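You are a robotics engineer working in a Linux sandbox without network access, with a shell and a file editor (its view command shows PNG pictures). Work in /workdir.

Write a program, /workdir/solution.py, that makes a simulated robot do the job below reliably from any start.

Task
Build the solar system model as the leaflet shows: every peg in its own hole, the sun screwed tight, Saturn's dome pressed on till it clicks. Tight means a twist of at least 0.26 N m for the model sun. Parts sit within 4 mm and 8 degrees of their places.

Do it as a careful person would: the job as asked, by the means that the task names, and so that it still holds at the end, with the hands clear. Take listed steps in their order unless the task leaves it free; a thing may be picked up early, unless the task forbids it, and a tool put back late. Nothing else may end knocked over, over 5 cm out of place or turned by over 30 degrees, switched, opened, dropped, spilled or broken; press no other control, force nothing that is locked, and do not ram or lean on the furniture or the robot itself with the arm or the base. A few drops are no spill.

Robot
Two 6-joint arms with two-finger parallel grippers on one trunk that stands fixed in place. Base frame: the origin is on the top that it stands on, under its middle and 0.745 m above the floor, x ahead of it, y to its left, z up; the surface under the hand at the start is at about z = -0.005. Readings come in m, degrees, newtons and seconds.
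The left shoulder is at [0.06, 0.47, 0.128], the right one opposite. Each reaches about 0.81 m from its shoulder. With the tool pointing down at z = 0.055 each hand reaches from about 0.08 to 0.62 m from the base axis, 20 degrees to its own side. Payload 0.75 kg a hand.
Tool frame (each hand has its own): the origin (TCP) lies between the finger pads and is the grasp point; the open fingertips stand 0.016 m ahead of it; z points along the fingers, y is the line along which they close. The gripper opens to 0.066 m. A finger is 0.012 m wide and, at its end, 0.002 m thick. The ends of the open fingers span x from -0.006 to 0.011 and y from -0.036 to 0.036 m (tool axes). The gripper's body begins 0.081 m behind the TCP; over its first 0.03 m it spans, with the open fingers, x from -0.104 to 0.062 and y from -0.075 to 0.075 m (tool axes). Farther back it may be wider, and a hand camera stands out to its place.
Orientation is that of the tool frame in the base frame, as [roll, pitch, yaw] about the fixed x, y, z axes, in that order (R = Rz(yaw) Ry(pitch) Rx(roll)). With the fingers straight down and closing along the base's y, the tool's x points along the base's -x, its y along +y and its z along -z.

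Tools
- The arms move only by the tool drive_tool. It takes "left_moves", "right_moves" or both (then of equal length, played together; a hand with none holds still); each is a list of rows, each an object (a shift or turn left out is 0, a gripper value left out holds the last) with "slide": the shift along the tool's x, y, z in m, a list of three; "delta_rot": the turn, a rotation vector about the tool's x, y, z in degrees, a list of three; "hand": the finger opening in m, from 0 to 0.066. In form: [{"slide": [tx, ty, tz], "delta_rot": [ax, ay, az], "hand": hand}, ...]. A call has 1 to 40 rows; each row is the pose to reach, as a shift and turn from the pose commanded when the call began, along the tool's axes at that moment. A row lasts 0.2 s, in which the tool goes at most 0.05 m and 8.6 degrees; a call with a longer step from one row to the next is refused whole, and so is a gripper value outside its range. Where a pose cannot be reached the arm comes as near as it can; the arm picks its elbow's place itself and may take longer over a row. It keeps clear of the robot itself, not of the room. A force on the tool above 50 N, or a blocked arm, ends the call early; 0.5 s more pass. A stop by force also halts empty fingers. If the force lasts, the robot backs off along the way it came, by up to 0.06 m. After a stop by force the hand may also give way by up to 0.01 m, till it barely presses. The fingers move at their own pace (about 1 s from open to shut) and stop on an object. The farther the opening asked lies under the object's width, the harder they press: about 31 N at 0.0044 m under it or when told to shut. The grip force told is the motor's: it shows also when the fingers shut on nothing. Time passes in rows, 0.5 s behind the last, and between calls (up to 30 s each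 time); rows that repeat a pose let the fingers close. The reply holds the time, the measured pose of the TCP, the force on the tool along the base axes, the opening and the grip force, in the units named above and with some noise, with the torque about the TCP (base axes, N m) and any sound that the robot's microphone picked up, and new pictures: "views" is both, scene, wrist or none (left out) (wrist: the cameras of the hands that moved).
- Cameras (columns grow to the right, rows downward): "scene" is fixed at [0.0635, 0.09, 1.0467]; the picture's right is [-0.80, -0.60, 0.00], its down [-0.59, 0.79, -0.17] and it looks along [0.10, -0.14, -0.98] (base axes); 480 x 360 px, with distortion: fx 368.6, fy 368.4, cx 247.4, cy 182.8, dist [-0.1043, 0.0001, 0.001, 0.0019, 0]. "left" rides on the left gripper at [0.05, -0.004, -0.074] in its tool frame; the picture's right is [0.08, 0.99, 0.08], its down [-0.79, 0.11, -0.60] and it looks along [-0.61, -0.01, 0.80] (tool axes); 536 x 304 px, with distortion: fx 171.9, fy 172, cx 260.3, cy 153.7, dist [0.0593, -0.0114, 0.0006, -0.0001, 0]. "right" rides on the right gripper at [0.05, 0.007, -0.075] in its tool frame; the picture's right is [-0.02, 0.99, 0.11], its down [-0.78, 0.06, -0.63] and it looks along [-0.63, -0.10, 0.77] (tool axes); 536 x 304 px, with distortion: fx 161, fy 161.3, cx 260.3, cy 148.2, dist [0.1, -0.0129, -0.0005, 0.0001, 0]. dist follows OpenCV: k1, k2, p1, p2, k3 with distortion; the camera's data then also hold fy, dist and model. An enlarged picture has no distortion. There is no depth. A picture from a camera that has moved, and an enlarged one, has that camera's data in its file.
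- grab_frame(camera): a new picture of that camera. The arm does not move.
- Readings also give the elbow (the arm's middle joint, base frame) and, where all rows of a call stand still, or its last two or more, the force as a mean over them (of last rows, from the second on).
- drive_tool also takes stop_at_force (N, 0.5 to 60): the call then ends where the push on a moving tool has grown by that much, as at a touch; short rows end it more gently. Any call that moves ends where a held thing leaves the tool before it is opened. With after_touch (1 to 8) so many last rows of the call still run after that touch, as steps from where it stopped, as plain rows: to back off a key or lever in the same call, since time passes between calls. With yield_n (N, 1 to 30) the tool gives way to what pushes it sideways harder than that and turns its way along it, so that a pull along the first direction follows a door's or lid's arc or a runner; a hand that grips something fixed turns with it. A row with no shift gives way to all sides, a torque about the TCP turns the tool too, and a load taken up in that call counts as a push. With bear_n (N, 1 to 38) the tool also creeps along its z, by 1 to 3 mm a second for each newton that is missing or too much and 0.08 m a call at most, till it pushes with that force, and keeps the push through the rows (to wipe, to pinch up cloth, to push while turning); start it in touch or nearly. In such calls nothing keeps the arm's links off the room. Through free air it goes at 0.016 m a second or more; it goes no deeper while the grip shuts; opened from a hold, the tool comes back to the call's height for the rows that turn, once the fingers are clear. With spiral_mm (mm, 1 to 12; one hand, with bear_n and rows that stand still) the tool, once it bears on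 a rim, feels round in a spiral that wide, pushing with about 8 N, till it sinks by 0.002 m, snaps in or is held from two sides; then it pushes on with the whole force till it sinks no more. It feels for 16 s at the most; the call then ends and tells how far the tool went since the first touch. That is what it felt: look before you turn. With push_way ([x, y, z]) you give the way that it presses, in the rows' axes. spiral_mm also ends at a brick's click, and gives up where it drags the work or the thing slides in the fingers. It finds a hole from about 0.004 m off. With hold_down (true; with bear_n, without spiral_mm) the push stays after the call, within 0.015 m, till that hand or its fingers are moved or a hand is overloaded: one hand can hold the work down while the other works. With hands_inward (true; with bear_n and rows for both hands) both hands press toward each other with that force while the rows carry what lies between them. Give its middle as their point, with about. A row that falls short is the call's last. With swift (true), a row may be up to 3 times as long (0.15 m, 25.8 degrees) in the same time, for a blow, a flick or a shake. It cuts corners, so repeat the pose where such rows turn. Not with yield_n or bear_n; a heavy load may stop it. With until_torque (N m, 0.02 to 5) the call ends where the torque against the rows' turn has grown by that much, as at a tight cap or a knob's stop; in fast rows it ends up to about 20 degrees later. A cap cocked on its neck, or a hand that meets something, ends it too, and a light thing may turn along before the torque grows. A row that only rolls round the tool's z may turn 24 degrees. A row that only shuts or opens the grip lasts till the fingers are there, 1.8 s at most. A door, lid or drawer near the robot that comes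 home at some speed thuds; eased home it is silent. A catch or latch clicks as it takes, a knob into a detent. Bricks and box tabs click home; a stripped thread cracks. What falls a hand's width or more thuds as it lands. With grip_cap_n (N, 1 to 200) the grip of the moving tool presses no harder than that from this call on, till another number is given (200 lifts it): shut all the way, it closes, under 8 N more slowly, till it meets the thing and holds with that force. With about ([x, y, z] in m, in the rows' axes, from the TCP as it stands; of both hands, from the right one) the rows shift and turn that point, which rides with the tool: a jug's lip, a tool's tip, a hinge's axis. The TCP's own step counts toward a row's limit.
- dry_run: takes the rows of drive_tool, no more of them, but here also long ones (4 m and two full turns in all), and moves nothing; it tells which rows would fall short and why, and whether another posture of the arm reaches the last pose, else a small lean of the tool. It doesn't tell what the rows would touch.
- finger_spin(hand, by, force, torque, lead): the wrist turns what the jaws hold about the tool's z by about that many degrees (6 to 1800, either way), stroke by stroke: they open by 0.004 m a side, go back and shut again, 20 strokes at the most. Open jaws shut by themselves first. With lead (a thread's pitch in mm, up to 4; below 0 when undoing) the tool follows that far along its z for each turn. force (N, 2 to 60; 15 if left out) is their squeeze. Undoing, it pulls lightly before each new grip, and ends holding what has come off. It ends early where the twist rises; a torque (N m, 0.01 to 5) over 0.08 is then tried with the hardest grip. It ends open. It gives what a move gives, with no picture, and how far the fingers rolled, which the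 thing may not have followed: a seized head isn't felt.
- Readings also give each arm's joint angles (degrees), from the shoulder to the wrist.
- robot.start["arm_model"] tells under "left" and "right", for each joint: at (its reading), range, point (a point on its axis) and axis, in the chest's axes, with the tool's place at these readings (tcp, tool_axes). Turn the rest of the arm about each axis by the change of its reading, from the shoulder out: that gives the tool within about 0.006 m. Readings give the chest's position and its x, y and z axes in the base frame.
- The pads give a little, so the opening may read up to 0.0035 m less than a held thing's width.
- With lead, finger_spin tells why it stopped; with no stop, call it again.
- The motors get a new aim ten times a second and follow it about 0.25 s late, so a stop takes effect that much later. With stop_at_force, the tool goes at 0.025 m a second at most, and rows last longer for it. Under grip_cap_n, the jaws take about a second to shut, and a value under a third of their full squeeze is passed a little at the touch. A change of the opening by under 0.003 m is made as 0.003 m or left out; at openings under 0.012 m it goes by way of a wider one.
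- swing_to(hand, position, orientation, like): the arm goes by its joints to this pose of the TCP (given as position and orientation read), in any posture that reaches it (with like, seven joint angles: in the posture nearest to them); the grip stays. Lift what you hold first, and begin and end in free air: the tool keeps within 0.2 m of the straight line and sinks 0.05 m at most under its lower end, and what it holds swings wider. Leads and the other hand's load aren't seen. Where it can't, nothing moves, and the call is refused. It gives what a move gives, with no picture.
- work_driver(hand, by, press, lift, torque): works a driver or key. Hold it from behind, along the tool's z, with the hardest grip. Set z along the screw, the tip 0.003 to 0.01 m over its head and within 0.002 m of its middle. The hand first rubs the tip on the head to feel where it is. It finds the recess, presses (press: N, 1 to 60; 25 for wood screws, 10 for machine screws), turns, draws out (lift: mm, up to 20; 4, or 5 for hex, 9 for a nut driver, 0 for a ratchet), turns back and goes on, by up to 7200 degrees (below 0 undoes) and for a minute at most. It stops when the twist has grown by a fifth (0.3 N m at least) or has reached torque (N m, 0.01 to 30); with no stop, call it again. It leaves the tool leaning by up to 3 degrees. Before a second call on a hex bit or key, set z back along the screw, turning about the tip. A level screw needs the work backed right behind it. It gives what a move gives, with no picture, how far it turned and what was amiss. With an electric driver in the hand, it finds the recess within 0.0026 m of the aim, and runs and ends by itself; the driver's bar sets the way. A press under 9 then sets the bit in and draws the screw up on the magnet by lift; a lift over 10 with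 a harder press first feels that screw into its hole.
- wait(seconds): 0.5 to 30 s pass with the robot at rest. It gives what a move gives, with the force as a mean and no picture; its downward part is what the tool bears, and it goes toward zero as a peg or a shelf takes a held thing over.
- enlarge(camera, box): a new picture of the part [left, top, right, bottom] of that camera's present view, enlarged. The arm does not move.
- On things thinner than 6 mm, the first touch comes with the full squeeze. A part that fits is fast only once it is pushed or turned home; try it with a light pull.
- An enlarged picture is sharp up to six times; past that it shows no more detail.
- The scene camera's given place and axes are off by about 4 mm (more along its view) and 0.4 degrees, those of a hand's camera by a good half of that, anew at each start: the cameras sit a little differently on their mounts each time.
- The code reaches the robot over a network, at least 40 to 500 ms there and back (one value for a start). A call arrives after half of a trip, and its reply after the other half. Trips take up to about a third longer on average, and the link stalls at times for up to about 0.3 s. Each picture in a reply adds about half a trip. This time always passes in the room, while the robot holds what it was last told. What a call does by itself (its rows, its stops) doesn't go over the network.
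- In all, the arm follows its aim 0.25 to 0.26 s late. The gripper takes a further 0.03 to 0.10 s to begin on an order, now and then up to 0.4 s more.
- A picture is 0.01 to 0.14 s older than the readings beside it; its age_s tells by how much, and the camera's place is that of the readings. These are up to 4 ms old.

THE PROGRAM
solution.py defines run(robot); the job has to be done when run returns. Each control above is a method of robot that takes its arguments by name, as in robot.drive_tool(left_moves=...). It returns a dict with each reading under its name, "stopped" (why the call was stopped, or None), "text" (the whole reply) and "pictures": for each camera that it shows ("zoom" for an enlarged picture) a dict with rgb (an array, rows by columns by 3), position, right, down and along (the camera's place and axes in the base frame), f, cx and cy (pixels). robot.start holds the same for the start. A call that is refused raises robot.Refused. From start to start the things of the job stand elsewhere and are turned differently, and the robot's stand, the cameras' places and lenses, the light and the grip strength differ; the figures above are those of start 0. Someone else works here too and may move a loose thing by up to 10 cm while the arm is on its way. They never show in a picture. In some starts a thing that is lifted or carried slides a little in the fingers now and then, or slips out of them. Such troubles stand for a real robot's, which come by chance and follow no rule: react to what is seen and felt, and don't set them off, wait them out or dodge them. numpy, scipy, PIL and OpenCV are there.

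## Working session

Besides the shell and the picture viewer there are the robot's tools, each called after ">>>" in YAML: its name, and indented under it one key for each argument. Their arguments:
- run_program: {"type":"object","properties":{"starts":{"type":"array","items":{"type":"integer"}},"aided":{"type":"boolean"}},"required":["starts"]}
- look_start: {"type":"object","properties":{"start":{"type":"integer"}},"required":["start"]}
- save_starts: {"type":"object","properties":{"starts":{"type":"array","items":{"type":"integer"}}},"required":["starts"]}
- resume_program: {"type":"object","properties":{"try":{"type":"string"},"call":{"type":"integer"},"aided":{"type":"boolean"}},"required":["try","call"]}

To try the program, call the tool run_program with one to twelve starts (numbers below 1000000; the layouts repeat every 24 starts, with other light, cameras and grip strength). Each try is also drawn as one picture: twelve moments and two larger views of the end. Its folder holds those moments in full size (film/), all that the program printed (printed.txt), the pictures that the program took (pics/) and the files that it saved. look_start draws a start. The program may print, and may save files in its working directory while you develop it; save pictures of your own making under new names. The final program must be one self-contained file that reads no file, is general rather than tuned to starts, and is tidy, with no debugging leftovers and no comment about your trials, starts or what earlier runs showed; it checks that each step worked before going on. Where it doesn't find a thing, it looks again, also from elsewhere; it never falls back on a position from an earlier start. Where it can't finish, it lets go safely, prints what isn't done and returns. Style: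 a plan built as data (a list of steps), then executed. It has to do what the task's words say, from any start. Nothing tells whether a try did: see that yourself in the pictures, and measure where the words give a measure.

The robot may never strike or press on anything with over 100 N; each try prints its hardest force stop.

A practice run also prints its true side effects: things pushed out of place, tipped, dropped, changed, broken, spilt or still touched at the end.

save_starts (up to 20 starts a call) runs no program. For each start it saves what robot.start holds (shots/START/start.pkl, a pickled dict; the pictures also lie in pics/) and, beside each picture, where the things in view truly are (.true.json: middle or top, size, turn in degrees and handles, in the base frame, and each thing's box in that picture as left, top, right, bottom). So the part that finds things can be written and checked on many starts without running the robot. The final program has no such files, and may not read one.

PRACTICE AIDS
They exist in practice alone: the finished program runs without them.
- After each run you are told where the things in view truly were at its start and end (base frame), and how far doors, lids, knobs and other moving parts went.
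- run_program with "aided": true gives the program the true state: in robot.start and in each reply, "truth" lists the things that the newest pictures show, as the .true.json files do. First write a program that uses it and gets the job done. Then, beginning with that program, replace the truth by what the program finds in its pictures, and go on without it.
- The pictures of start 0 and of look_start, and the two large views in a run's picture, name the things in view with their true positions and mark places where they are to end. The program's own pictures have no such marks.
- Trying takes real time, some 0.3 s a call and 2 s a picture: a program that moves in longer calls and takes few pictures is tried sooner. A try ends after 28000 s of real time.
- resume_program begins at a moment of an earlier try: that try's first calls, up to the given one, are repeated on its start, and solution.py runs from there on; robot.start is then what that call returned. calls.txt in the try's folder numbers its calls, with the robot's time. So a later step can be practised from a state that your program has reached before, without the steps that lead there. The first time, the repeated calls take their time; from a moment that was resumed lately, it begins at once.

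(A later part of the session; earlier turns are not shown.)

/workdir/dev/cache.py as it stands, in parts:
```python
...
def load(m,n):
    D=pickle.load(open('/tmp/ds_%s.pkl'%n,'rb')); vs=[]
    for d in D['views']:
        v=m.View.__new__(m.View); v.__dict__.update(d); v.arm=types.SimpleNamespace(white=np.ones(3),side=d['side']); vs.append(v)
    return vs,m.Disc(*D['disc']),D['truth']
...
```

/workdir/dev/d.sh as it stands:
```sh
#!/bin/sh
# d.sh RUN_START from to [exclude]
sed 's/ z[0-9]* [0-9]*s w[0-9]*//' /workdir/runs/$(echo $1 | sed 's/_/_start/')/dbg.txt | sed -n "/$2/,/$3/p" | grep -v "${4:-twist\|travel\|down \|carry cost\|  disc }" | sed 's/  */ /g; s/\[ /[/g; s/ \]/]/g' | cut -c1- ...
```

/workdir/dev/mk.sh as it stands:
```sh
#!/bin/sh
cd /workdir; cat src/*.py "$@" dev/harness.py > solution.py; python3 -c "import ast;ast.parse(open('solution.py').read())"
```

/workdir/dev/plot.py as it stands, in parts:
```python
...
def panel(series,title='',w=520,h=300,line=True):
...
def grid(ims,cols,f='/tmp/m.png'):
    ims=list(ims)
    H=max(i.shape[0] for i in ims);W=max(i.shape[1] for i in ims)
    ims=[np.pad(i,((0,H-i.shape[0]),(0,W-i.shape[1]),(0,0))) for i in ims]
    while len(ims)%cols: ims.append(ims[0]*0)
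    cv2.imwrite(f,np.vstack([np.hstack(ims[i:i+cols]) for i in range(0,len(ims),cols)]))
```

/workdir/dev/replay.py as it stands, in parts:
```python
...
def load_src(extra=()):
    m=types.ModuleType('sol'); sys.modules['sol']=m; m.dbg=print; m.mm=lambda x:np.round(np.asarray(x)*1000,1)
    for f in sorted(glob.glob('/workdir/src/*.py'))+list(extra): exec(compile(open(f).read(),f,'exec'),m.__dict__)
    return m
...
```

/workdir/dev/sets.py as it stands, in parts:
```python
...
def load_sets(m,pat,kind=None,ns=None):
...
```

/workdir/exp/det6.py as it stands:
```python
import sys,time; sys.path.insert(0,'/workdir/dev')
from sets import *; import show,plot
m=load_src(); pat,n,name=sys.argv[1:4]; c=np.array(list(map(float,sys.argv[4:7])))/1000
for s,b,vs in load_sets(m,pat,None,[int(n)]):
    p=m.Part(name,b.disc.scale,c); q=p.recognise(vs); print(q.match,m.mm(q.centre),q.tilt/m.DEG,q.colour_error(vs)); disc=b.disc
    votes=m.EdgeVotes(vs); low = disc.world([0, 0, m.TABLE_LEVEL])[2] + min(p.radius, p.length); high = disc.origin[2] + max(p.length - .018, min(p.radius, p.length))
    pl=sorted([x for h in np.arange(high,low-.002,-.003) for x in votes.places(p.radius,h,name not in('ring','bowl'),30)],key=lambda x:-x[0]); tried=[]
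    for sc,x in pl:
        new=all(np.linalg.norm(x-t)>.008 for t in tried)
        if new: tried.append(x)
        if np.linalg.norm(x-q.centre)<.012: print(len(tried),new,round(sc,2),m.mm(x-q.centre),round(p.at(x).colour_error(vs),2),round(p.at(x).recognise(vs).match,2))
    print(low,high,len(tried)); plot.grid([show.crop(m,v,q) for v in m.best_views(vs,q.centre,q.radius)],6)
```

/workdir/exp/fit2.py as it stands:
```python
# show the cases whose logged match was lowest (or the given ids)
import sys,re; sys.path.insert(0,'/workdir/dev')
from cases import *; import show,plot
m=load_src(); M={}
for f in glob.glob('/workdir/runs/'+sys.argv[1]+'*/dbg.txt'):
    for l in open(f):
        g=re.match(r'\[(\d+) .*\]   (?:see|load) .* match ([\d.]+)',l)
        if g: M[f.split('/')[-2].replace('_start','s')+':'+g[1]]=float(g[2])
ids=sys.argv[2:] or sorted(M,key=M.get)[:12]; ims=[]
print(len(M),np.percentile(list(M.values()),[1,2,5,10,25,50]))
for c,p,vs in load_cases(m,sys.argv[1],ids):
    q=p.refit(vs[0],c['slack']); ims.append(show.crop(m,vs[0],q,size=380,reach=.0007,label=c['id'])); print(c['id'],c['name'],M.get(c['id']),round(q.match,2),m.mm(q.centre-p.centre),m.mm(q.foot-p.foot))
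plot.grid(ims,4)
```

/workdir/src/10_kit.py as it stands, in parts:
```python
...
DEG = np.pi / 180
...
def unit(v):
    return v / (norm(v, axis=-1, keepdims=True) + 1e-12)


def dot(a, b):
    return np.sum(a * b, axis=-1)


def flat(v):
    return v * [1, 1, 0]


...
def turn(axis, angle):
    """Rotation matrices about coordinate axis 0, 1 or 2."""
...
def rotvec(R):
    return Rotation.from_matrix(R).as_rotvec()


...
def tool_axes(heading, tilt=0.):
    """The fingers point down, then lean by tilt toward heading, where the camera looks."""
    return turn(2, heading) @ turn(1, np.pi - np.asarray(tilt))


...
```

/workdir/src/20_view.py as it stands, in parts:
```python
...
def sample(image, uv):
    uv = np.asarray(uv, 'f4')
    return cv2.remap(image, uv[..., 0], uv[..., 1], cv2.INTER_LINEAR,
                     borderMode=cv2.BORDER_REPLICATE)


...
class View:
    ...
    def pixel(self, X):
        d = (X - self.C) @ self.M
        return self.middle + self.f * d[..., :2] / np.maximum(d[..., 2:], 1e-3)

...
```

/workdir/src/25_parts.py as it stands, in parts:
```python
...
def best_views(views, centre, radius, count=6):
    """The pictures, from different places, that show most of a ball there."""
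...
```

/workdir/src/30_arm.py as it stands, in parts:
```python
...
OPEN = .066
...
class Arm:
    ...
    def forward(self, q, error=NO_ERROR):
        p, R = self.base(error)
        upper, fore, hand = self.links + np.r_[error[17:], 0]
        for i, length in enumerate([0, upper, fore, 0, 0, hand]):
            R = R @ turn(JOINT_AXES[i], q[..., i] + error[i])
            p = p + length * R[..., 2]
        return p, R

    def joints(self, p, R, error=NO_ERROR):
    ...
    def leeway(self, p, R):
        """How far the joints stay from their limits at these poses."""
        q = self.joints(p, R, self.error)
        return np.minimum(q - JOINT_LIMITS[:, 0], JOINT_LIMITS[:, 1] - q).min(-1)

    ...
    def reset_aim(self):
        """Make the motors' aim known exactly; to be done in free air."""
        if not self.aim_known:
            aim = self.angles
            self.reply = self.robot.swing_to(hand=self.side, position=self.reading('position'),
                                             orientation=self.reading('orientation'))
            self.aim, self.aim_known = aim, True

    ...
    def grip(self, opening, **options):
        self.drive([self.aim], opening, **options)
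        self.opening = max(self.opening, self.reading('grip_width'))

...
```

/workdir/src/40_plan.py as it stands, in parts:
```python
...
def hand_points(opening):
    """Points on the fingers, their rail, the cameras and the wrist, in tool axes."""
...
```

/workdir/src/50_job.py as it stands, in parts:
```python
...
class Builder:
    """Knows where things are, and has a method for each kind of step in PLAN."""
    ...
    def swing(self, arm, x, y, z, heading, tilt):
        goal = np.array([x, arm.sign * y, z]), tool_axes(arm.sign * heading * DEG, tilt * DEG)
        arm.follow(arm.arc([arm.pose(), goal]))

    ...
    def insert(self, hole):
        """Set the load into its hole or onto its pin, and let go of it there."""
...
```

View /workdir/runs/019_start85/film.png

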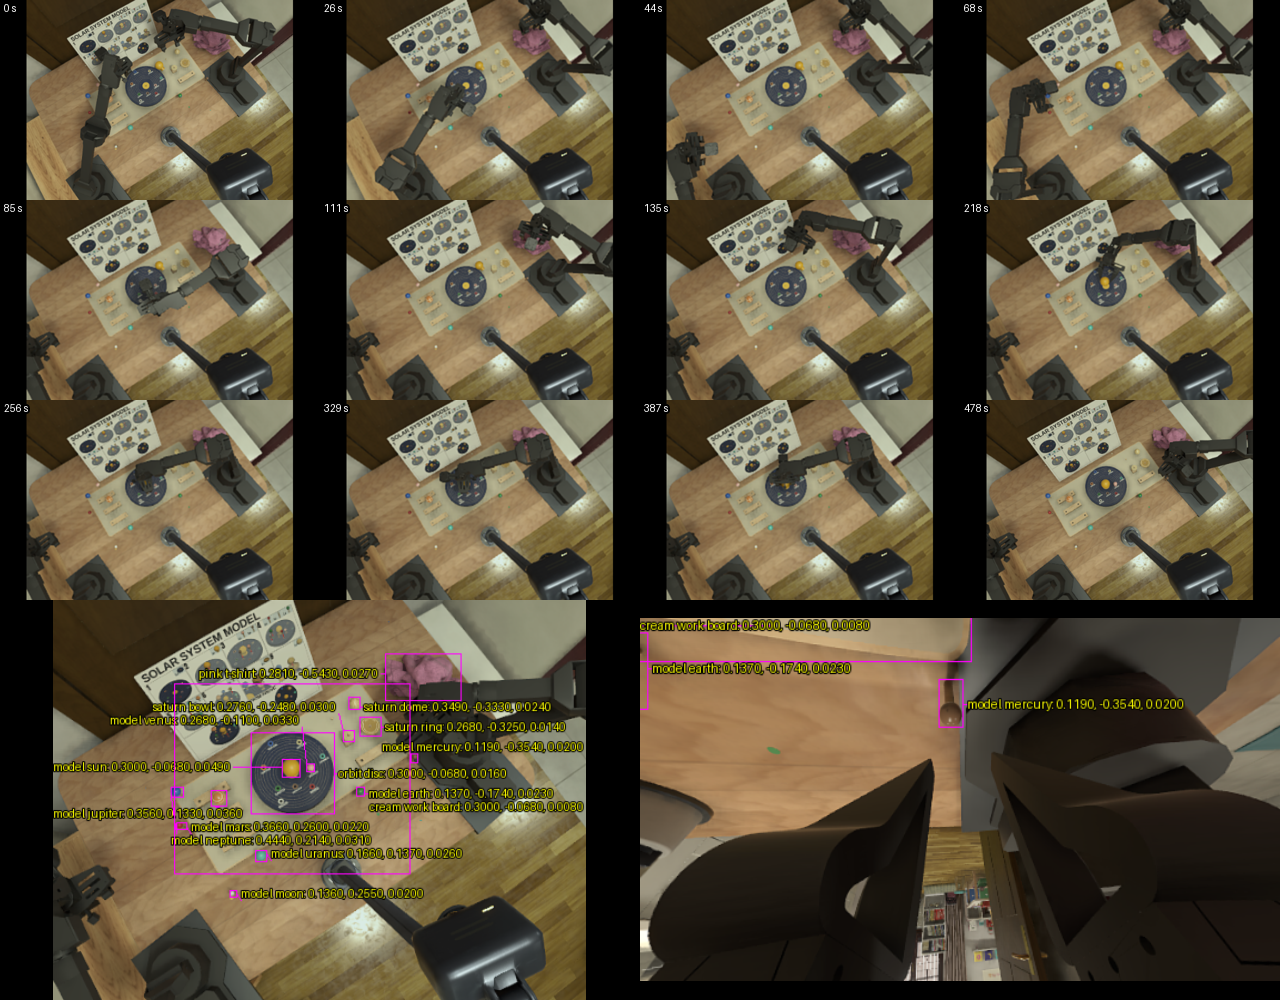

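```bash
cd /workdir && cat > exp/x8.py <<'E'

def run(robot):
    import pickle
    b = Builder(robot); rng = np.random.default_rng(int(abs(robot.start['left_position'][1]) * 1e4)); out = []
    for arm in b.arms:
        b.swing(arm, .26, .3, .2, 0, 0); arm.reset_aim()
    for arm, opening in zip(b.arms, (.03, OPEN)):
        arm.grip(opening); p0, R0 = arm.forward(arm.aim); n = 0
        while n < 250:
            p = np.array([rng.uniform(-.02, .25), arm.sign * rng.uniform(.27, .47), rng.uniform(0, .13)])
            R = tool_axes(rng.uniform(0, 6.28), rng.uniform(0, 45) * DEG) @ turn(2, rng.uniform(0, 6.28))
            far = norm(flat(p - arm.shoulder))
            if arm.leeway(p, R) < 2 * DEG or far < .1 or far > .21: continue
            q = arm.joints(p, R); n += 1
            away = q.copy(); away[1] -= .1; away[2] -= .4
            qs = np.r_[np.linspace(arm.aim, away, 4)[1:], [q]]
            rows = [{'slide': (R0.T @ (a - p0)).tolist(), 'delta_rot': (rotvec(R0.T @ B) / DEG).tolist()} for a, B in zip(*arm.forward(qs))]
            try: r = robot.r.dry_run(**{arm.side + '_moves': rows})
            except robot.Refused as e: r = {'text': 'REFUSED ' + str(e)}
            out.append((arm.side, opening, p, R, q, {k: v for k, v in r.items() if k != 'pictures'}))
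    pickle.dump(out, open('dry.pkl', 'wb'))
E
sh dev/mk.sh exp/x8.py
```

```text
(no output)
```

>>> run_program:
  starts: [85,86]

```text
start 85: the program ran to its end; ended at 80 s after 506 calls; force stops 0; side effects: none; picture: runs/020_start85/film.png
truly, at the start (base frame, m): model mercury middle [0.119, -0.354, 0.02], turned 151.0 degrees; model venus middle [0.464, 0.138, 0.023], turned -107.0 degrees; model earth middle [0.137, -0.174, 0.023], turned 103.0 degrees; model mars middle [0.366, 0.26, 0.022], turned 167.0 degrees; model jupiter middle [0.356, 0.133, 0.036], turned 107.0 degrees; saturn bowl middle [0.276, -0.248, 0.03], turned -102.0 degrees; model uranus middle [0.166, 0.137, 0.026], turned 76.0 degrees; model neptune middle [0.444, 0.215, 0.031], turned -35.0 degrees; model moon middle [0.136, 0.255, 0.02], turned -45.0 degrees; saturn ring middle [0.269, -0.325, 0.014], turned 81.0 degrees; model sun middle [0.342, -0.199, 0.022], turned 99.0 degrees; saturn dome middle [0.35, -0.333, 0.024], turned -96.0 degrees; orbit disc middle [0.3, -0.068, 0.016], turned -96.0 degrees; cream work board middle [0.3, -0.068, 0.008], turned -96.0 degrees; solar system leaflet middle [0.563, -0.095, 0.128], turned -96.0 degrees; pink t-shirt middle [0.281, -0.543, 0.027], its own corners (two of the hem, then the upper outer ends) [[0.278, -0.622, -0.004], [0.277, -0.55, -0.004], [0.384, -0.504, -0.004], [0.199, -0.59, -0.004]], the middle of its top edge [0.312, -0.462, 0.0], 20% lying open
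truly, at the end (base frame, m): model mercury middle [0.119, -0.354, 0.02], turned 151.0 degrees; model venus middle [0.464, 0.138, 0.023], turned -107.0 degrees; model earth middle [0.137, -0.174, 0.023], turned 103.0 degrees; model mars middle [0.366, 0.26, 0.022], turned 167.0 degrees; model jupiter middle [0.356, 0.133, 0.036], turned 107.0 degrees; saturn bowl middle [0.276, -0.248, 0.03], turned -102.0 degrees; model uranus middle [0.166, 0.137, 0.026], turned 76.0 degrees; model neptune middle [0.444, 0.215, 0.031], turned -35.0 degrees; model moon middle [0.136, 0.255, 0.02], turned -45.0 degrees; saturn ring middle [0.269, -0.325, 0.014], turned 81.0 degrees; model sun middle [0.342, -0.199, 0.022], turned 99.0 degrees; saturn dome middle [0.35, -0.333, 0.024], turned -96.0 degrees; orbit disc middle [0.3, -0.068, 0.016], turned -96.0 degrees; pink t-shirt middle [0.281, -0.543, 0.027], its own corners (two of the hem, then the upper outer ends) [[0.278, -0.622, -0.004], [0.277, -0.55, -0.004], [0.384, -0.504, -0.004], [0.199, -0.59, -0.004]], the middle of its top edge [0.312, -0.462, 0.0], 20% lying open; cream work board middle [0.3, -0.068, 0.008], turned -96.0 degrees; solar system leaflet middle [0.563, -0.095, 0.128], turned -96.0 degrees

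start 86: the program ran to its end; ended at 58 s after 506 calls; force stops 0; side effects: none; picture: runs/020_start86/film.png
truly, at the start (base frame, m): model mercury middle [0.207, -0.096, 0.03], turned 138.0 degrees; model venus middle [0.192, -0.225, 0.032], turned -135.0 degrees; model earth middle [0.327, 0.307, 0.033], turned 47.0 degrees; model mars middle [0.404, 0.387, 0.025], turned -163.0 degrees; model jupiter middle [0.472, 0.298, 0.04], turned 166.0 degrees; saturn bowl middle [0.358, -0.103, 0.034], turned 169.0 degrees; model uranus middle [0.359, 0.205, 0.036], turned -91.0 degrees; model neptune middle [0.255, 0.273, 0.035], turned -2.0 degrees; model moon middle [0.144, 0.354, 0.023], turned -121.0 degrees; saturn ring middle [0.318, -0.215, 0.018], turned -75.0 degrees; model sun middle [0.485, -0.115, 0.02], turned -7.0 degrees; saturn dome middle [0.4, -0.22, 0.028], turned -93.0 degrees; orbit disc middle [0.339, 0.047, 0.02], turned -93.0 degrees; cream work board middle [0.339, 0.047, 0.011], turned -93.0 degrees; solar system leaflet middle [0.608, -0.012, 0.131], turned -94.0 degrees; pink t-shirt middle [0.34, -0.429, 0.03], its own corners (two of the hem, then the upper outer ends) [[0.34, -0.508, 0.0], [0.336, -0.435, 0.0], [0.441, -0.385, 0.0], [0.26, -0.479, 0.0]], the middle of its top edge [0.368, -0.346, 0.003], 20% lying open
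truly, at the end (base frame, m): model mercury middle [0.207, -0.096, 0.03], turned 138.0 degrees; model venus middle [0.192, -0.225, 0.032], turned -135.0 degrees; model earth middle [0.327, 0.307, 0.033], turned 47.0 degrees; model mars middle [0.404, 0.387, 0.025], turned -163.0 degrees; model jupiter middle [0.472, 0.298, 0.04], turned 166.0 degrees; saturn bowl middle [0.358, -0.103, 0.034], turned 169.0 degrees; model uranus middle [0.359, 0.205, 0.036], turned -91.0 degrees; model neptune middle [0.255, 0.273, 0.035], turned -2.0 degrees; model moon middle [0.144, 0.354, 0.023], turned -121.0 degrees; saturn ring middle [0.318, -0.215, 0.018], turned -75.0 degrees; model sun middle [0.485, -0.115, 0.02], turned -7.0 degrees; saturn dome middle [0.4, -0.22, 0.028], turned -93.0 degrees; pink t-shirt middle [0.34, -0.429, 0.03], its own corners (two of the hem, then the upper outer ends) [[0.34, -0.508, 0.0], [0.336, -0.435, 0.0], [0.441, -0.385, 0.0], [0.26, -0.479, 0.0]], the middle of its top edge [0.368, -0.346, 0.003], 20% lying open; cream work board middle [0.339, 0.047, 0.011], turned -93.0 degrees; orbit disc middle [0.339, 0.047, 0.02], turned -93.0 degrees
```

```bash
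cd /workdir && sh dev/mk.sh; export OMP_NUM_THREADS=1; python3 - <<'E'
import pickle,re,collections
D=sum([pickle.load(open(f'runs/020_start{s}/dry.pkl','rb')) for s in (85,86)],[])
c=collections.Counter(re.sub(r'(?<!row )\b\d+\.?\d*','N',d[5]['text']) for d in D)
for k,v in c.most_common(8): print(v,k[:500])
print(D[0][5].keys())
E
```

```text
557 every row is in reach
93 right hand would fall short: row 4 (row 4: the arm would meet the robot's body; short by N m and N degrees; no clear posture reaches the last pose from here)
85 left hand would fall short: row 4 (row 4: the arm would meet the robot's body; short by N m and N degrees; no clear posture reaches the last pose from here)
41 left hand would fall short: row 3, N (row 3: joint N at its end (N is at the shoulder); short by N m and N degrees; another posture of the arm reaches the last pose)
37 right hand would fall short: row 4 (row 4: the arm would meet the robot's body; short by N m and N degrees; no clear posture reaches the last pose from here; it does with the tool turned by [-N, N, N] degrees about the base axes)
24 right hand would fall short: row 3, N (row 3: joint N at its end (N is at the shoulder); short by N m and N degrees; another posture of the arm reaches the last pose)
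20 left hand would fall short: row 4 (row 4: the arm would meet the robot's body; short by N m and N degrees; no clear posture reaches the last pose from here; it does with the tool turned by [N, N, N] degrees about the base axes)
17 right hand would fall short: row 3, N (row 3: joint N at its end (N is at the shoulder); short by N m and N degrees; no clear posture reaches the last pose from here)
dict_keys(['stopped', 'text', 'left hand would fall short'])
```

```bash
cd /workdir && export OMP_NUM_THREADS=1; cat > exp/body.py <<'E'
import sys,re; sys.path.insert(0,'/workdir/dev')
from replay import *; import plot
m=load_src()
D=sum([pickle.load(open(f'/workdir/runs/020_start{s}/dry.pkl','rb')) for s in (85,86)],[])
S=[]
for side,op,p,R,q,r in D:
    t=r['text']
    if 'every row' in t: y=0
    elif "row 4 (row 4: the arm would meet" in t: y=1
    else: continue
    sg=1 if side=='left' else -1
    X=(p+m.hand_points(op)@R.T-[.06,.47*sg,0])*[1,sg,1]
    S.append((y,X,q*[sg,1,1,1,1,1],p*[1,sg,1],float(re.search(r'short by ([\d.]+)',t)[1]) if y else 0))
if __name__=='__main__':
    print(len(S),sum(s[0] for s in S))
    F=np.concatenate([s[1] for s in S if not s[0]]); ims=[]
    for z0,z1 in ((-.02,.02),(.02,.04),(.04,.07),(.07,.1),(.1,.15),(.15,.25)):
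        k=(F[:,2]>z0)&(F[:,2]<z1)&(abs(F[:,:2])<.16).all(1); ims.append(plot.panel([(F[k,0],F[k,1]),(np.array([-.1,.16]),np.array([-.16,.1]))],f'z {z0} {z1}',380,360,False))
    G=np.concatenate([s[1]@m.turn(2,s[2][0]) for s in S if not s[0]]); k=(abs(G[:,1])<.03)&(G[:,0]<.16)
    ims.append(plot.panel([(G[k,0],G[k,2])],'arm plane',380,360,False))
    ims.append(plot.panel([(np.array([np.hypot(*(s[3][:2]-[.06,.47])) for s in S if s[0]==y]),np.array([s[3][2] for s in S if s[0]==y])) for y in (0,1)],'tcp r z',380,360,False))
    plot.grid(ims,4)
E
python3 exp/body.py
```

```text
861 304
```

View /tmp/m.png

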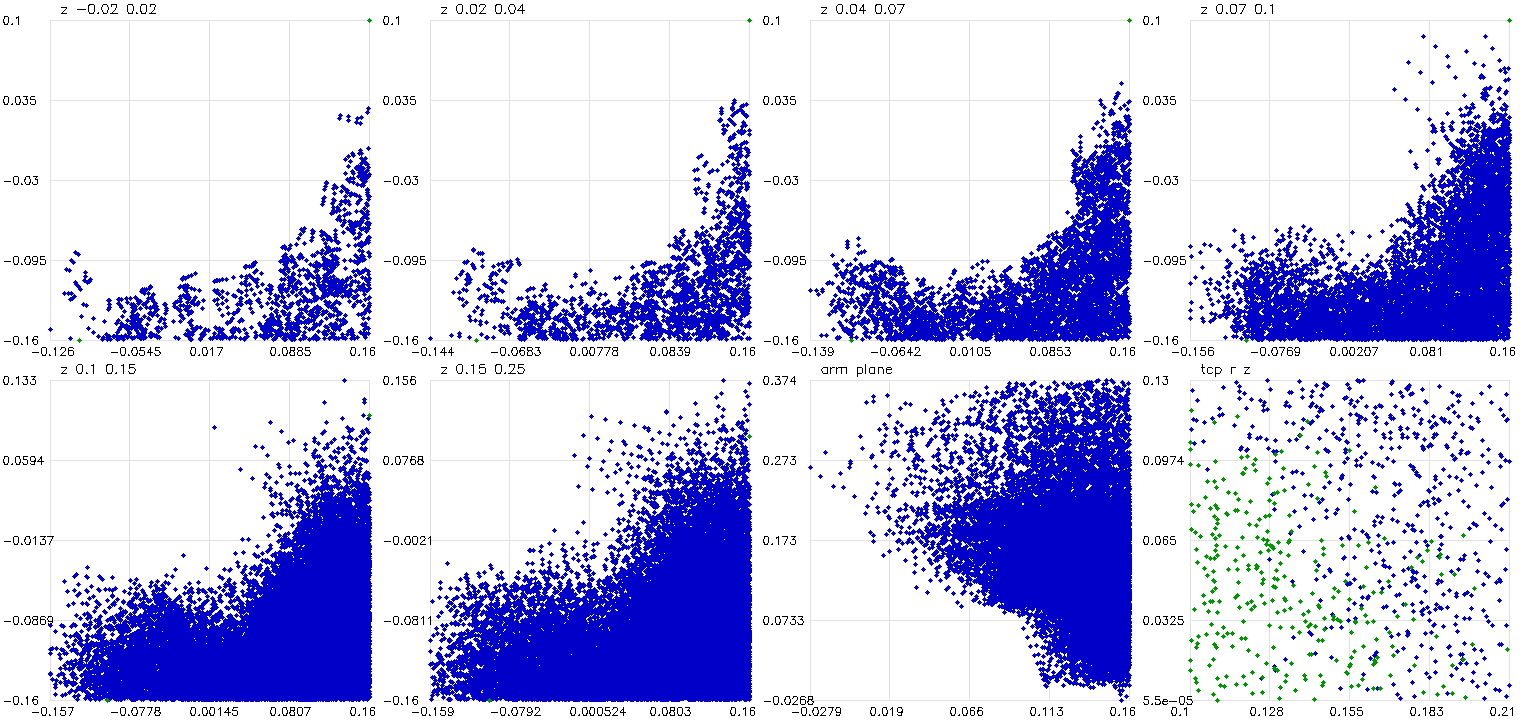

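```bash
cd /workdir && export OMP_NUM_THREADS=1; cat > exp/body2.py <<'E'
import sys,re; sys.path.insert(0,'/workdir/dev')
from replay import *; import plot
m=load_src()
D=sum([pickle.load(open(f'/workdir/runs/020_start{s}/dry.pkl','rb')) for s in (85,86)],[])
S=[]
for side,op,p,R,q,r in D:
    t=r['text']
    if 'every row' in t: y=0
    elif "row 4 (row 4: the arm would meet" in t: y=1
    else: continue
    sg=1 if side=='left' else -1; F=np.diag([1,sg,1])
    S.append((y,op,F@p-[.06,.47,0],F@R@F,q))
y,op,P,R,Q=[np.array(c) for c in zip(*S)]
if __name__=='__main__':
    ims=[]; r=np.hypot(P[:,0],P[:,1]); out=m.unit(m.flat(P)); az=np.arctan2(P[:,1],P[:,0])/m.DEG
    for o in (.03,.066):
        k=(op==o)&(P[:,2]<.075)
        for nm,f in (('x.out',m.dot(R[:,:,0],out)),('y.out',abs(m.dot(R[:,:,1],out))),('z.out',m.dot(R[:,:,2],out)),('az',az)):
            ims.append(plot.panel([(r[k&(y==c)],f[k&(y==c)]) for c in (0,1)],f'{nm} {o}',380,360,False))
    plot.grid(ims,4)
E
python3 exp/body2.py
```

```text
(no output)
```

View /tmp/m.png

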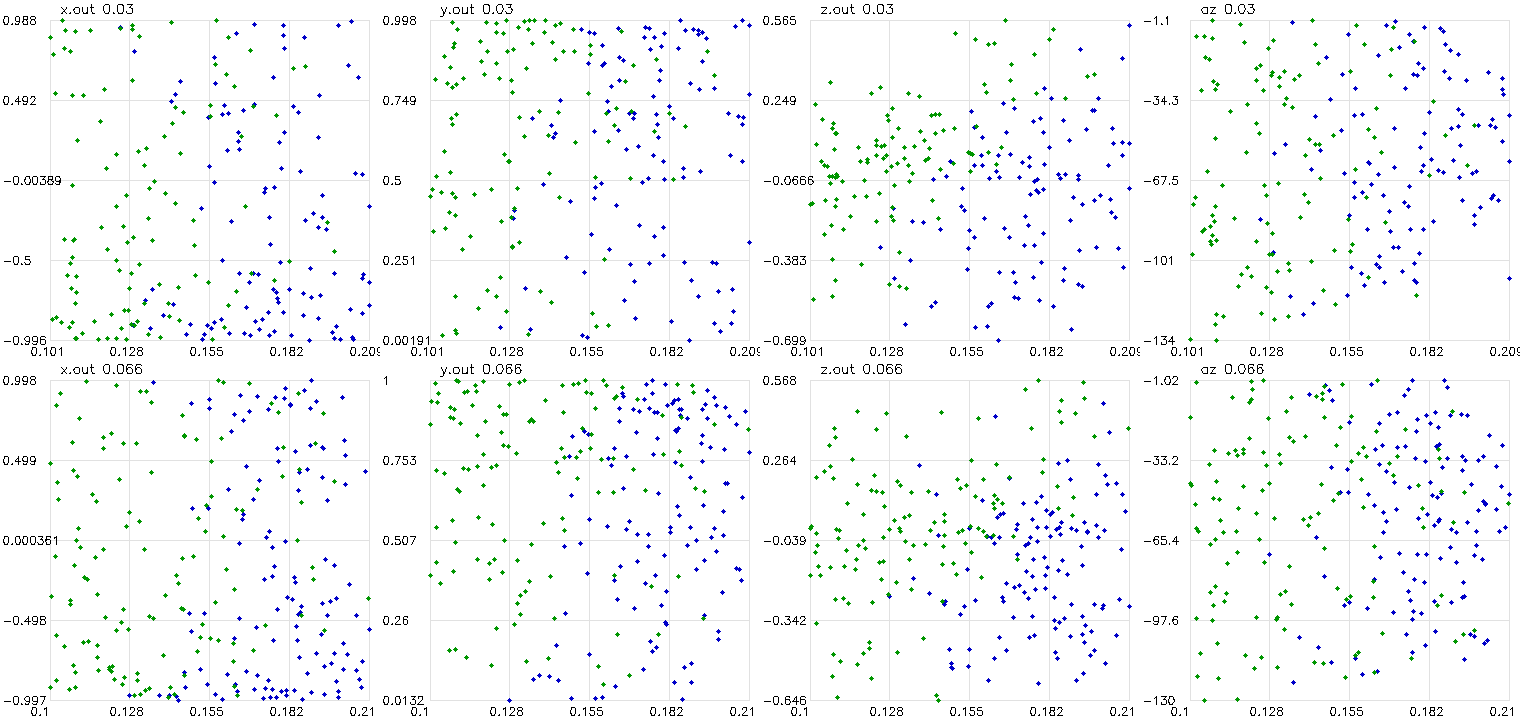

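```bash
cd /workdir && export OMP_NUM_THREADS=1; cat > exp/body3.py <<'E'
from body2 import *
X=np.array([p+m.hand_points(o)@r.T for p,r,o in zip(P,R,op)]); H=m.hand_points(.03); rr=np.hypot(X[...,0],X[...,1]); res=[]
for nm,k in (('all',H[:,2]<1),('nocam',abs(H[:,0])<.04),('fing',H[:,2]>-.061)):
  best=[]
  for r0 in np.arange(.08,.14,.002):
    for h in np.arange(.06,.12,.002):
        pred=((rr[:,k]<r0)&(X[:,k,2]<h)).any(1); best.append(((pred!=y).sum(),r0,h,(~pred&(y==1)).sum()))
  print(nm,np.array(sorted(best)[:3]),np.array(sorted(b for b in best if b[3]<3)[:2]))
sd=lambda r0,h:np.hypot(np.maximum(rr-r0,0),np.maximum(X[...,2]-h,0))
d=sd(.09,.07); i=d.argmin(1); n=np.arange(len(y)); C=X[n,i]; ims=[]; d=d.min(1); k=d<.06
for nm,a,b in (('r z',rr[n,i],C[:,2]),('x y',C[:,0],C[:,1]),('d toolz',d,H[i,2]+np.random.randn(len(y))*.001),('d toolx',d,H[i,0]+np.random.randn(len(y))*.001),('d op',d,op+np.random.randn(len(y))*.004),('d elbow',d,Q[:,2]/m.DEG)):
    ims.append(plot.panel([(a[k&(y==c)],b[k&(y==c)]) for c in (0,1)],nm,500,400,False))
plot.grid(ims,3)
E
cd exp; python3 body3.py
```

```text
all [[36.     0.108  0.082 26.   ]
 [36.     0.108  0.088 15.   ]
 [36.     0.11   0.082 19.   ]] [[77.     0.112  0.094  2.   ]
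 [81.     0.112  0.096  2.   ]]
nocam [[39.     0.108  0.088 27.   ]
 [41.     0.108  0.086 30.   ]
 [43.     0.108  0.084 34.   ]] [[167.      0.132   0.092   2.   ]
 [172.      0.13    0.094   2.   ]]
fing [[51.     0.108  0.088 39.   ]
 [54.     0.108  0.086 43.   ]
 [54.     0.11   0.082 40.   ]] [[161.      0.132   0.092   2.   ]
 [162.      0.13    0.094   2.   ]]
```

View /tmp/m.png

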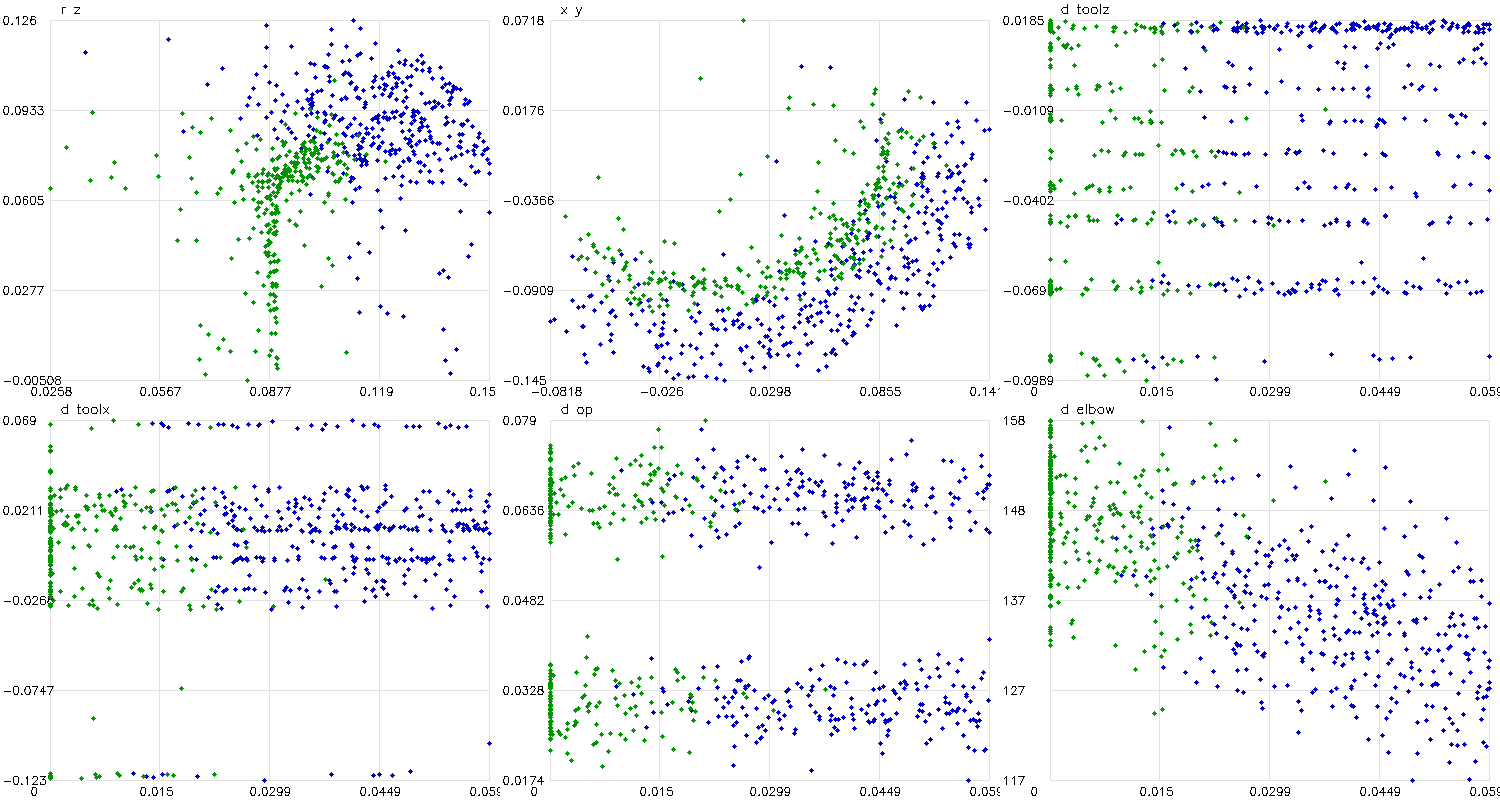

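```bash
cd /workdir && export OMP_NUM_THREADS=1; grep -h workdir /tmp/s1.txt /tmp/s2.txt; dev/d.sh 019_78 "STEP fit bowl" end | head -8; dev/d.sh 019_78 "STEP fit sun" "STEP screw" | head -12;  dev/d.sh 019_93 "STEP fit sun" "STEP screw" "travel\|carry\|  disc"| head -22; dev/d.sh 019_84 "STEP fit mars" "shut" ;dev/d.sh 019_87 "STEP fit jup" "shut"
```

```text
[687] STEP fit bowl
[687] MOVE bowl to bowl right cost 1.0 direct 1.0 tilt 16 axis in tool [-0.2756 -0. -0.9613] [2. 0. 8.]
[691] >> drive_tool None | heard: thud, thud
[692] see bowl [4.2 2.6 10.7] foot [3.6 3.9 10.8] tilt 1.6 match 0.31
[692] TROUBLE the bowl is not where it was
[692] STEP fit bowl
[725] found
[892] disc [0.3237 0.0336 0.0212] -92.9131346111215 0.9707520137028962 [9, 10]
[189] STEP fit sun
[189] MOVE sun to sun right cost 1.4 direct 1.4 tilt 16 axis in tool [-0.2756 -0. -0.9613] [2. 0. 8.]
[192] see sun [-0.1 -0.1 0.] foot [-0.4 -0.1 -0.] tilt 5.5 match 0.72
[198] shut 0.0464 0.0485 [-2.8, -1.8, 1.3]
[200] load [1.7 -0.1 7.3] moved [-0.5 -0.1 -1.3] foot [0. 0.3 -1.5] match 0.74 0.0464
[204] load [1.6 0.6 7.8] moved [-0.1 0.7 0.5] foot [-6.9 -1.4 1.9] match 0.8 0.0464
[207] load [0.6 0.7 7.2] moved [-1. 0.1 -0.6] foot [-1.3 0.5 -0.6] match 0.73 0.0464
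[214] in 1 [0.6 0.4 -4.2] of 4.6 [0.5, 2.4, 0.5]
[219] see sun [0.4 0.6 1.9] foot [0.4 0.6 1.9] tilt 0.0 match 0.31
[219] TROUBLE the sun is not where it was
[219] STEP fit sun
[237] found sun[232, 6, 44] t73 m0.85
[189] STEP fit sun
[198] inspected sun [386.6 -115.3 23.5] [0.9388 0.1787 0.2946] 0.93 4
[198] MOVE sun to sun right cost 6.2 direct 6.2 tilt 17 axis in tool [-0.829 0. -0.5592] [2. 0. 8.]
[201] see sun [-0.7 0.2 -0.] foot [-0.8 0.2 0.1] tilt 73.1 match 0.88
[203] down 15.0 [-0. -0.5 -0.4] [1.2, 2.4, 1.2] [1 1 0 0 0 1]
[204] down 10.0 [-0.2 -0.3 -0.2] [3.2, 2.4, 1.3] [1 1 0 0 0 1]
[205] down 5.0 [-0.5 -0.2 0.2] [1.6, 1.7, 1.4] [1 1 0 0 0 1]
[206] down 0.0 [-0.8 -0.1 -0.] [1.6, 2.2, 0.6] [1 1 0 0 0 1]
[207] shut 0.0483 0.0499 [-1.3, -2.3, 3.1]
[208] >> drive_tool stopped in row 5 (right hand): the held thing left the tool; the commanded pose is now the measured one | stopped in row 5 (right 
[208] TROUBLE the sun slipped out of the fingers
[208] STEP fit sun
[242] found sun[389, -120, 23] t73 m0.94
[251] inspected sun [388.7 -119.5 23.4] [0.9476 0.1199 0.296] 0.92 4
[251] MOVE sun to sun right cost 5.3 direct 5.3 tilt 17 axis in tool [-0.8109 0.2079 -0.547] [2. 0. 8.]
[254] see sun [-0.6 0. 0.1] foot [-0.6 -0.1 0.2] tilt 72.9 match 0.88
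[256] down 15.0 [-0.5 0.4 -0.] [4.1, 2.3, 0.7] [1 1 0 0 0 1]
[257] down 10.0 [1. 0.1 1.8] [3.1, 1.3, 0.6] [1 1 0 0 0 1]
[258] down 5.0 [0.4 -0.1 1.6] [2.0, 1.4, 1.8] [1 1 0 0 0 1]
[259] down 0.0 [-0.1 -0.3 -0.] [2.8, 2.9, 0.5] [1 1 0 0 0 1]
[260] shut 0.0467 0.0499 [2.7, 2.4, 1.2]
[262] load [2.3 0.4 7.9] moved [0.3 0.4 -0.1] foot [0.4 0.5 -0.1] match 0.87 0.0467
[417] STEP fit mars
[417] MOVE mars to mars left cost 0.5 direct 0.5 tilt 5 axis in tool [-0.1392 -0. -0.9903] [2. 0. 8.]
[421] see mars [-7. 0.9 3.] foot [-5.4 1. 3.] tilt 0.6 match 0.79
[421] TROUBLE the mars is not where it was
[421] STEP fit mars
[454] found
[621] disc [0.3371 0.062 0.021] -88.5141537023857 0.9585229327532766 [9, 9]
[621] leaflet 0.86 (array([516.3, 59.1, -3.4]), 2)
[621] found ring[342, -198, 15] t0 m0.98 dome[423, -195, 20] t0 m0.94 neptune[356, 363, 49] t0 m0.90 uranus[183, 190, 43] t0 m0.88 earth[188, 24, 41] 
[621] MOVE mars to mars left cost 0.6 direct 0.6 tilt 8 axis in tool [-0.1392 0. -0.9903] [2. 0. 8.]
[624] see mars [0.2 0.1 -0.3] foot [-0.3 0.3 -0.3] tilt 0.6 match 0.84
[630] shut 0.0164 0.018 [-4.0, 3.5, 1.5]
[588] STEP fit jupiter
[588] MOVE jupiter to jupiter left cost 0.6 direct 0.6 tilt 8 axis in tool [-0.1392 -0. -0.9903] [2. 0. 8.]
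[593] see jupiter [-1.2 4.7 -5.6] foot [6.7 -2.8 -4.4] tilt 12.7 match 0.27
[593] TROUBLE the jupiter is not where it was
[593] STEP fit jupiter
[626] found jupiter[320, 148, 20] t85 m0.75
[635] inspected jupiter [320.3 148.2 20.4] [0.8153 -0.5726 0.086] 0.75 4
[635] MOVE jupiter to jupiter left cost 7.2 direct 7.2 tilt 21 axis in tool [-0.8988 -0. -0.4384] [2. 0. 12.]
[638] see jupiter [0.3 -0.1 -0.3] foot [0.2 -0.3 -0.5] tilt 84.9 match 0.73
[644] shut 0.0382 0.0393 [2.2, -2.1, 1.7]
```

```bash
cd /workdir && export OMP_NUM_THREADS=1; grep -h "found" runs/019_start78/dbg.txt | head -1 | grep -o "sun[^m]*m...."; grep -h "found" runs/019_start84/dbg.txt | grep -o "mars[^m]*m...."; python3 exp/fit2.py 019 019s78:192 019s78:200 019s78:204 019s78:207 019s78:219 019s84:421 019s84:624 019s78:692| sed 's/  */ /g'; cat /tmp/s1.txt /tmp/s2.txt | grep -v Trouble | cut -c1-200
```

```text
sun[451, -153, 26] t6 m0.74
mars[437, 227, 42] t3 m0.55
mars[429, 228, 46] t0 m0.94
622 [0.5384 0.62 0.6705 0.72 0.77 0.81 ]
019s78:192 sun 0.72 0.72 [-0.1 -0.1 0. ] [-0.4 -0.1 -0. ]
019s78:200 sun 0.74 0.74 [-0. 0.1 1.4] [-0.2 -0.5 1.4]
019s78:204 sun 0.8 0.8 [-0.5 0.5 -0.4] [4.8 5.5 0.3]
019s78:207 sun 0.73 0.73 [0.8 0.6 0.7] [0.8 1. 0.7]
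019s78:219 sun 0.31 0.31 [0.4 0.6 1.9] [0.4 0.6 1.9]
019s78:692 bowl 0.31 0.31 [ 4.2 2.6 10.7] [ 3.6 3.9 10.8]
019s84:421 mars 0.79 0.79 [-7. 0.9 3. ] [-5.4 1. 3. ]
019s84:624 mars 0.84 0.84 [ 0.2 0.1 -0.3] [-0.3 0.3 -0.3]
```

View /tmp/m.png

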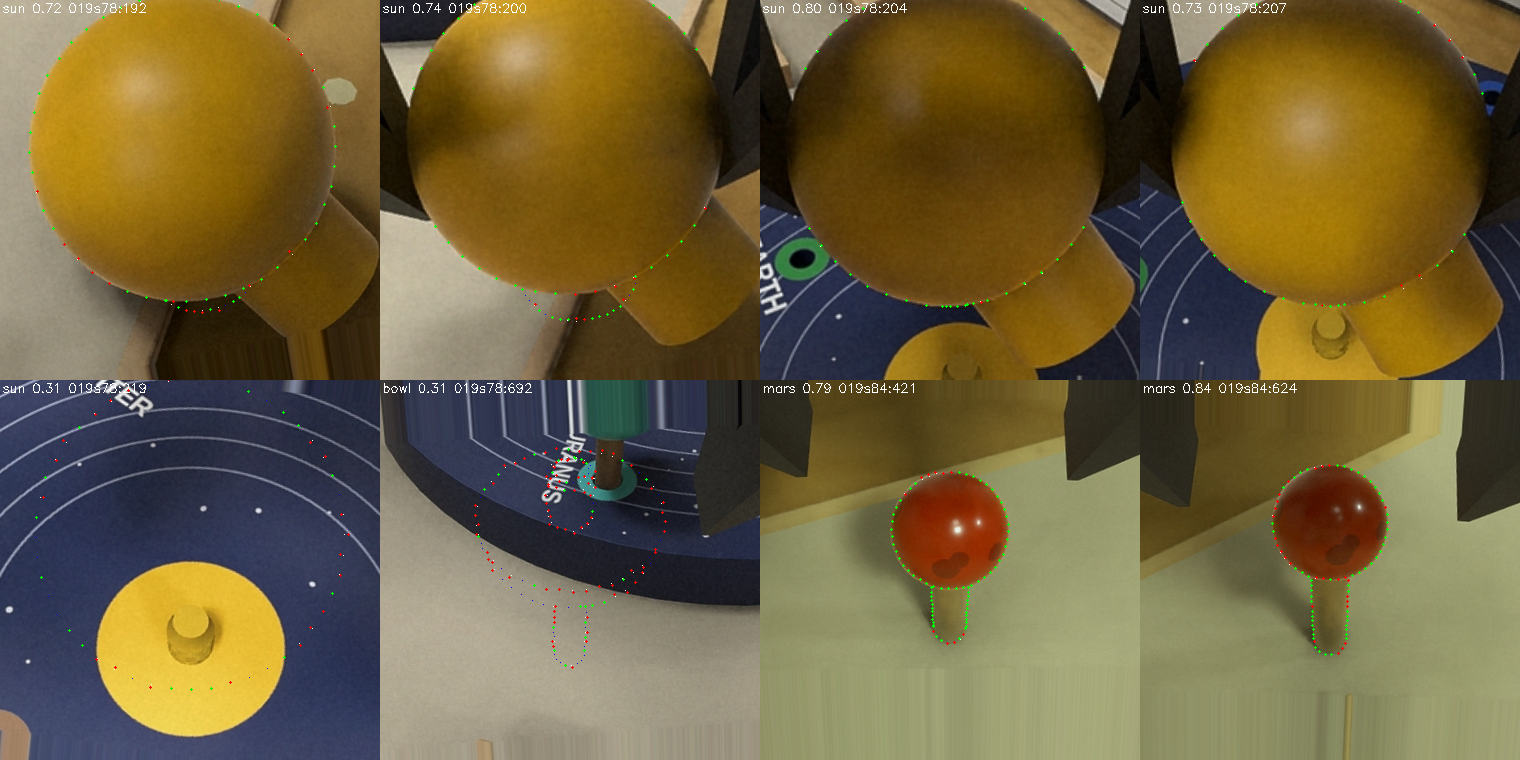

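```bash
cd /workdir && export OMP_NUM_THREADS=1; while pgrep -f dev/sets.py >/dev/null; do sleep 5; done; cat /tmp/s1.txt /tmp/s2.txt | grep workdir | cut -c1-200; python3 exp/det6.py 019_start84 189 mars 429 228 46;  python3 exp/det6.py 019_start84 454 mars 429 228 46; python3 exp/det6.py 019_start78 892 bowl 206 -103 47;  python3 exp/det6.py 019_start78 725 bowl 206 -103 47
```

```text
/workdir/runs/019_start78 [('note', 189), ('note', 237), ('note', 725), ('note', 892), ('note', 1058), ('note', 1224), ('note', 1390)] 1390 1391
/workdir/runs/019_start84 [('note', 189), ('note', 454), ('note', 621)] 876 877
/workdir/runs/019_start86 [('note', 189), ('note', 499)] 507 508
/workdir/runs/019_start79 [('note', 189), ('note', 589), ('note', 818), ('note', 985), ('note', 1151), ('note', 1317), ('note', 1483)] 1483 1484
/workdir/runs/019_start87 [('note', 189), ('note', 626), ('review', 792)] 793 794
/workdir/runs/019_start93 [('note', 189), ('note', 242), ('review', 840)] 841 842
0.9237918215613383 [429.  227.8  46.2] 0.07665593805868859 0.20621984993933043
1 True 1.2 [-0.7  0.3  1.2] 0.2 0.93
4 False 0.82 [ 1.2 -1.6 -1.8] 0.2 0.92
36 False 0.34 [ 1.2 -5.4 -4.8] 0.18 0.36
0.005649725230055578 0.04736091132592095 217
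0.8888888888888888 [429.1 228.1  45.7] 0.07631156799111528 0.21526081076184256
1 True 1.21 [-0.8  0.   1.1] 0.22 0.88
1 False 1.12 [-0.8  0.  -1.9] 0.21 0.89
1 False 0.61 [-0.8  0.  -4.9] 0.2 0.88
2 False 0.56 [-2.7  0.  -7.9] 0.18 0.88
3 False 0.32 [ -4.6   0.  -10.9] 0.18 0.37
0.005055377404542717 0.04676656350040809 208
0.23589164785553046 [ 205.7 -103.4   47.5] 0.966834200319056 0.06502372984289512
0.012247551760781128 0.05191022137473317 214
0.22332506203473945 [ 206. -103.   47.] 0.48676943172061 0.09412706029465162
40 True -0.42 [ 5.8 -9.  -4.1] 0.06 0.24
0.012247551760781128 0.05191022137473317 191
```

```bash
cd /workdir && export OMP_NUM_THREADS=1; cat > exp/look.py <<'E'
import sys,time; sys.path.insert(0,'/workdir/dev')
from sets import *; import show,plot
m=load_src(); ims=[]
for a in sys.argv[1:]:
  pat,n,*c=a.split(','); c=np.array(list(map(float,c)))/1000
  for s,b,vs in load_sets(m,pat,None,[int(n)]):
    for v in m.best_views(vs,c,.02,5):
        z=m.unit(c-v.C); x=m.unit(np.cross(z,m.UP+1e-3)); y=np.cross(z,x); g=np.linspace(-.05,.05,300)
        ims.append(m.sample(v.rgb,v.pixel(c+g[None,:,None]*x+g[:,None,None]*y))[:,:,::-1].copy())
plot.grid(ims,5)
E
python3 exp/look.py 019_start78,892,206,-103,27 019_start79,985,397,-246,24
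```

```text
(no output)
```

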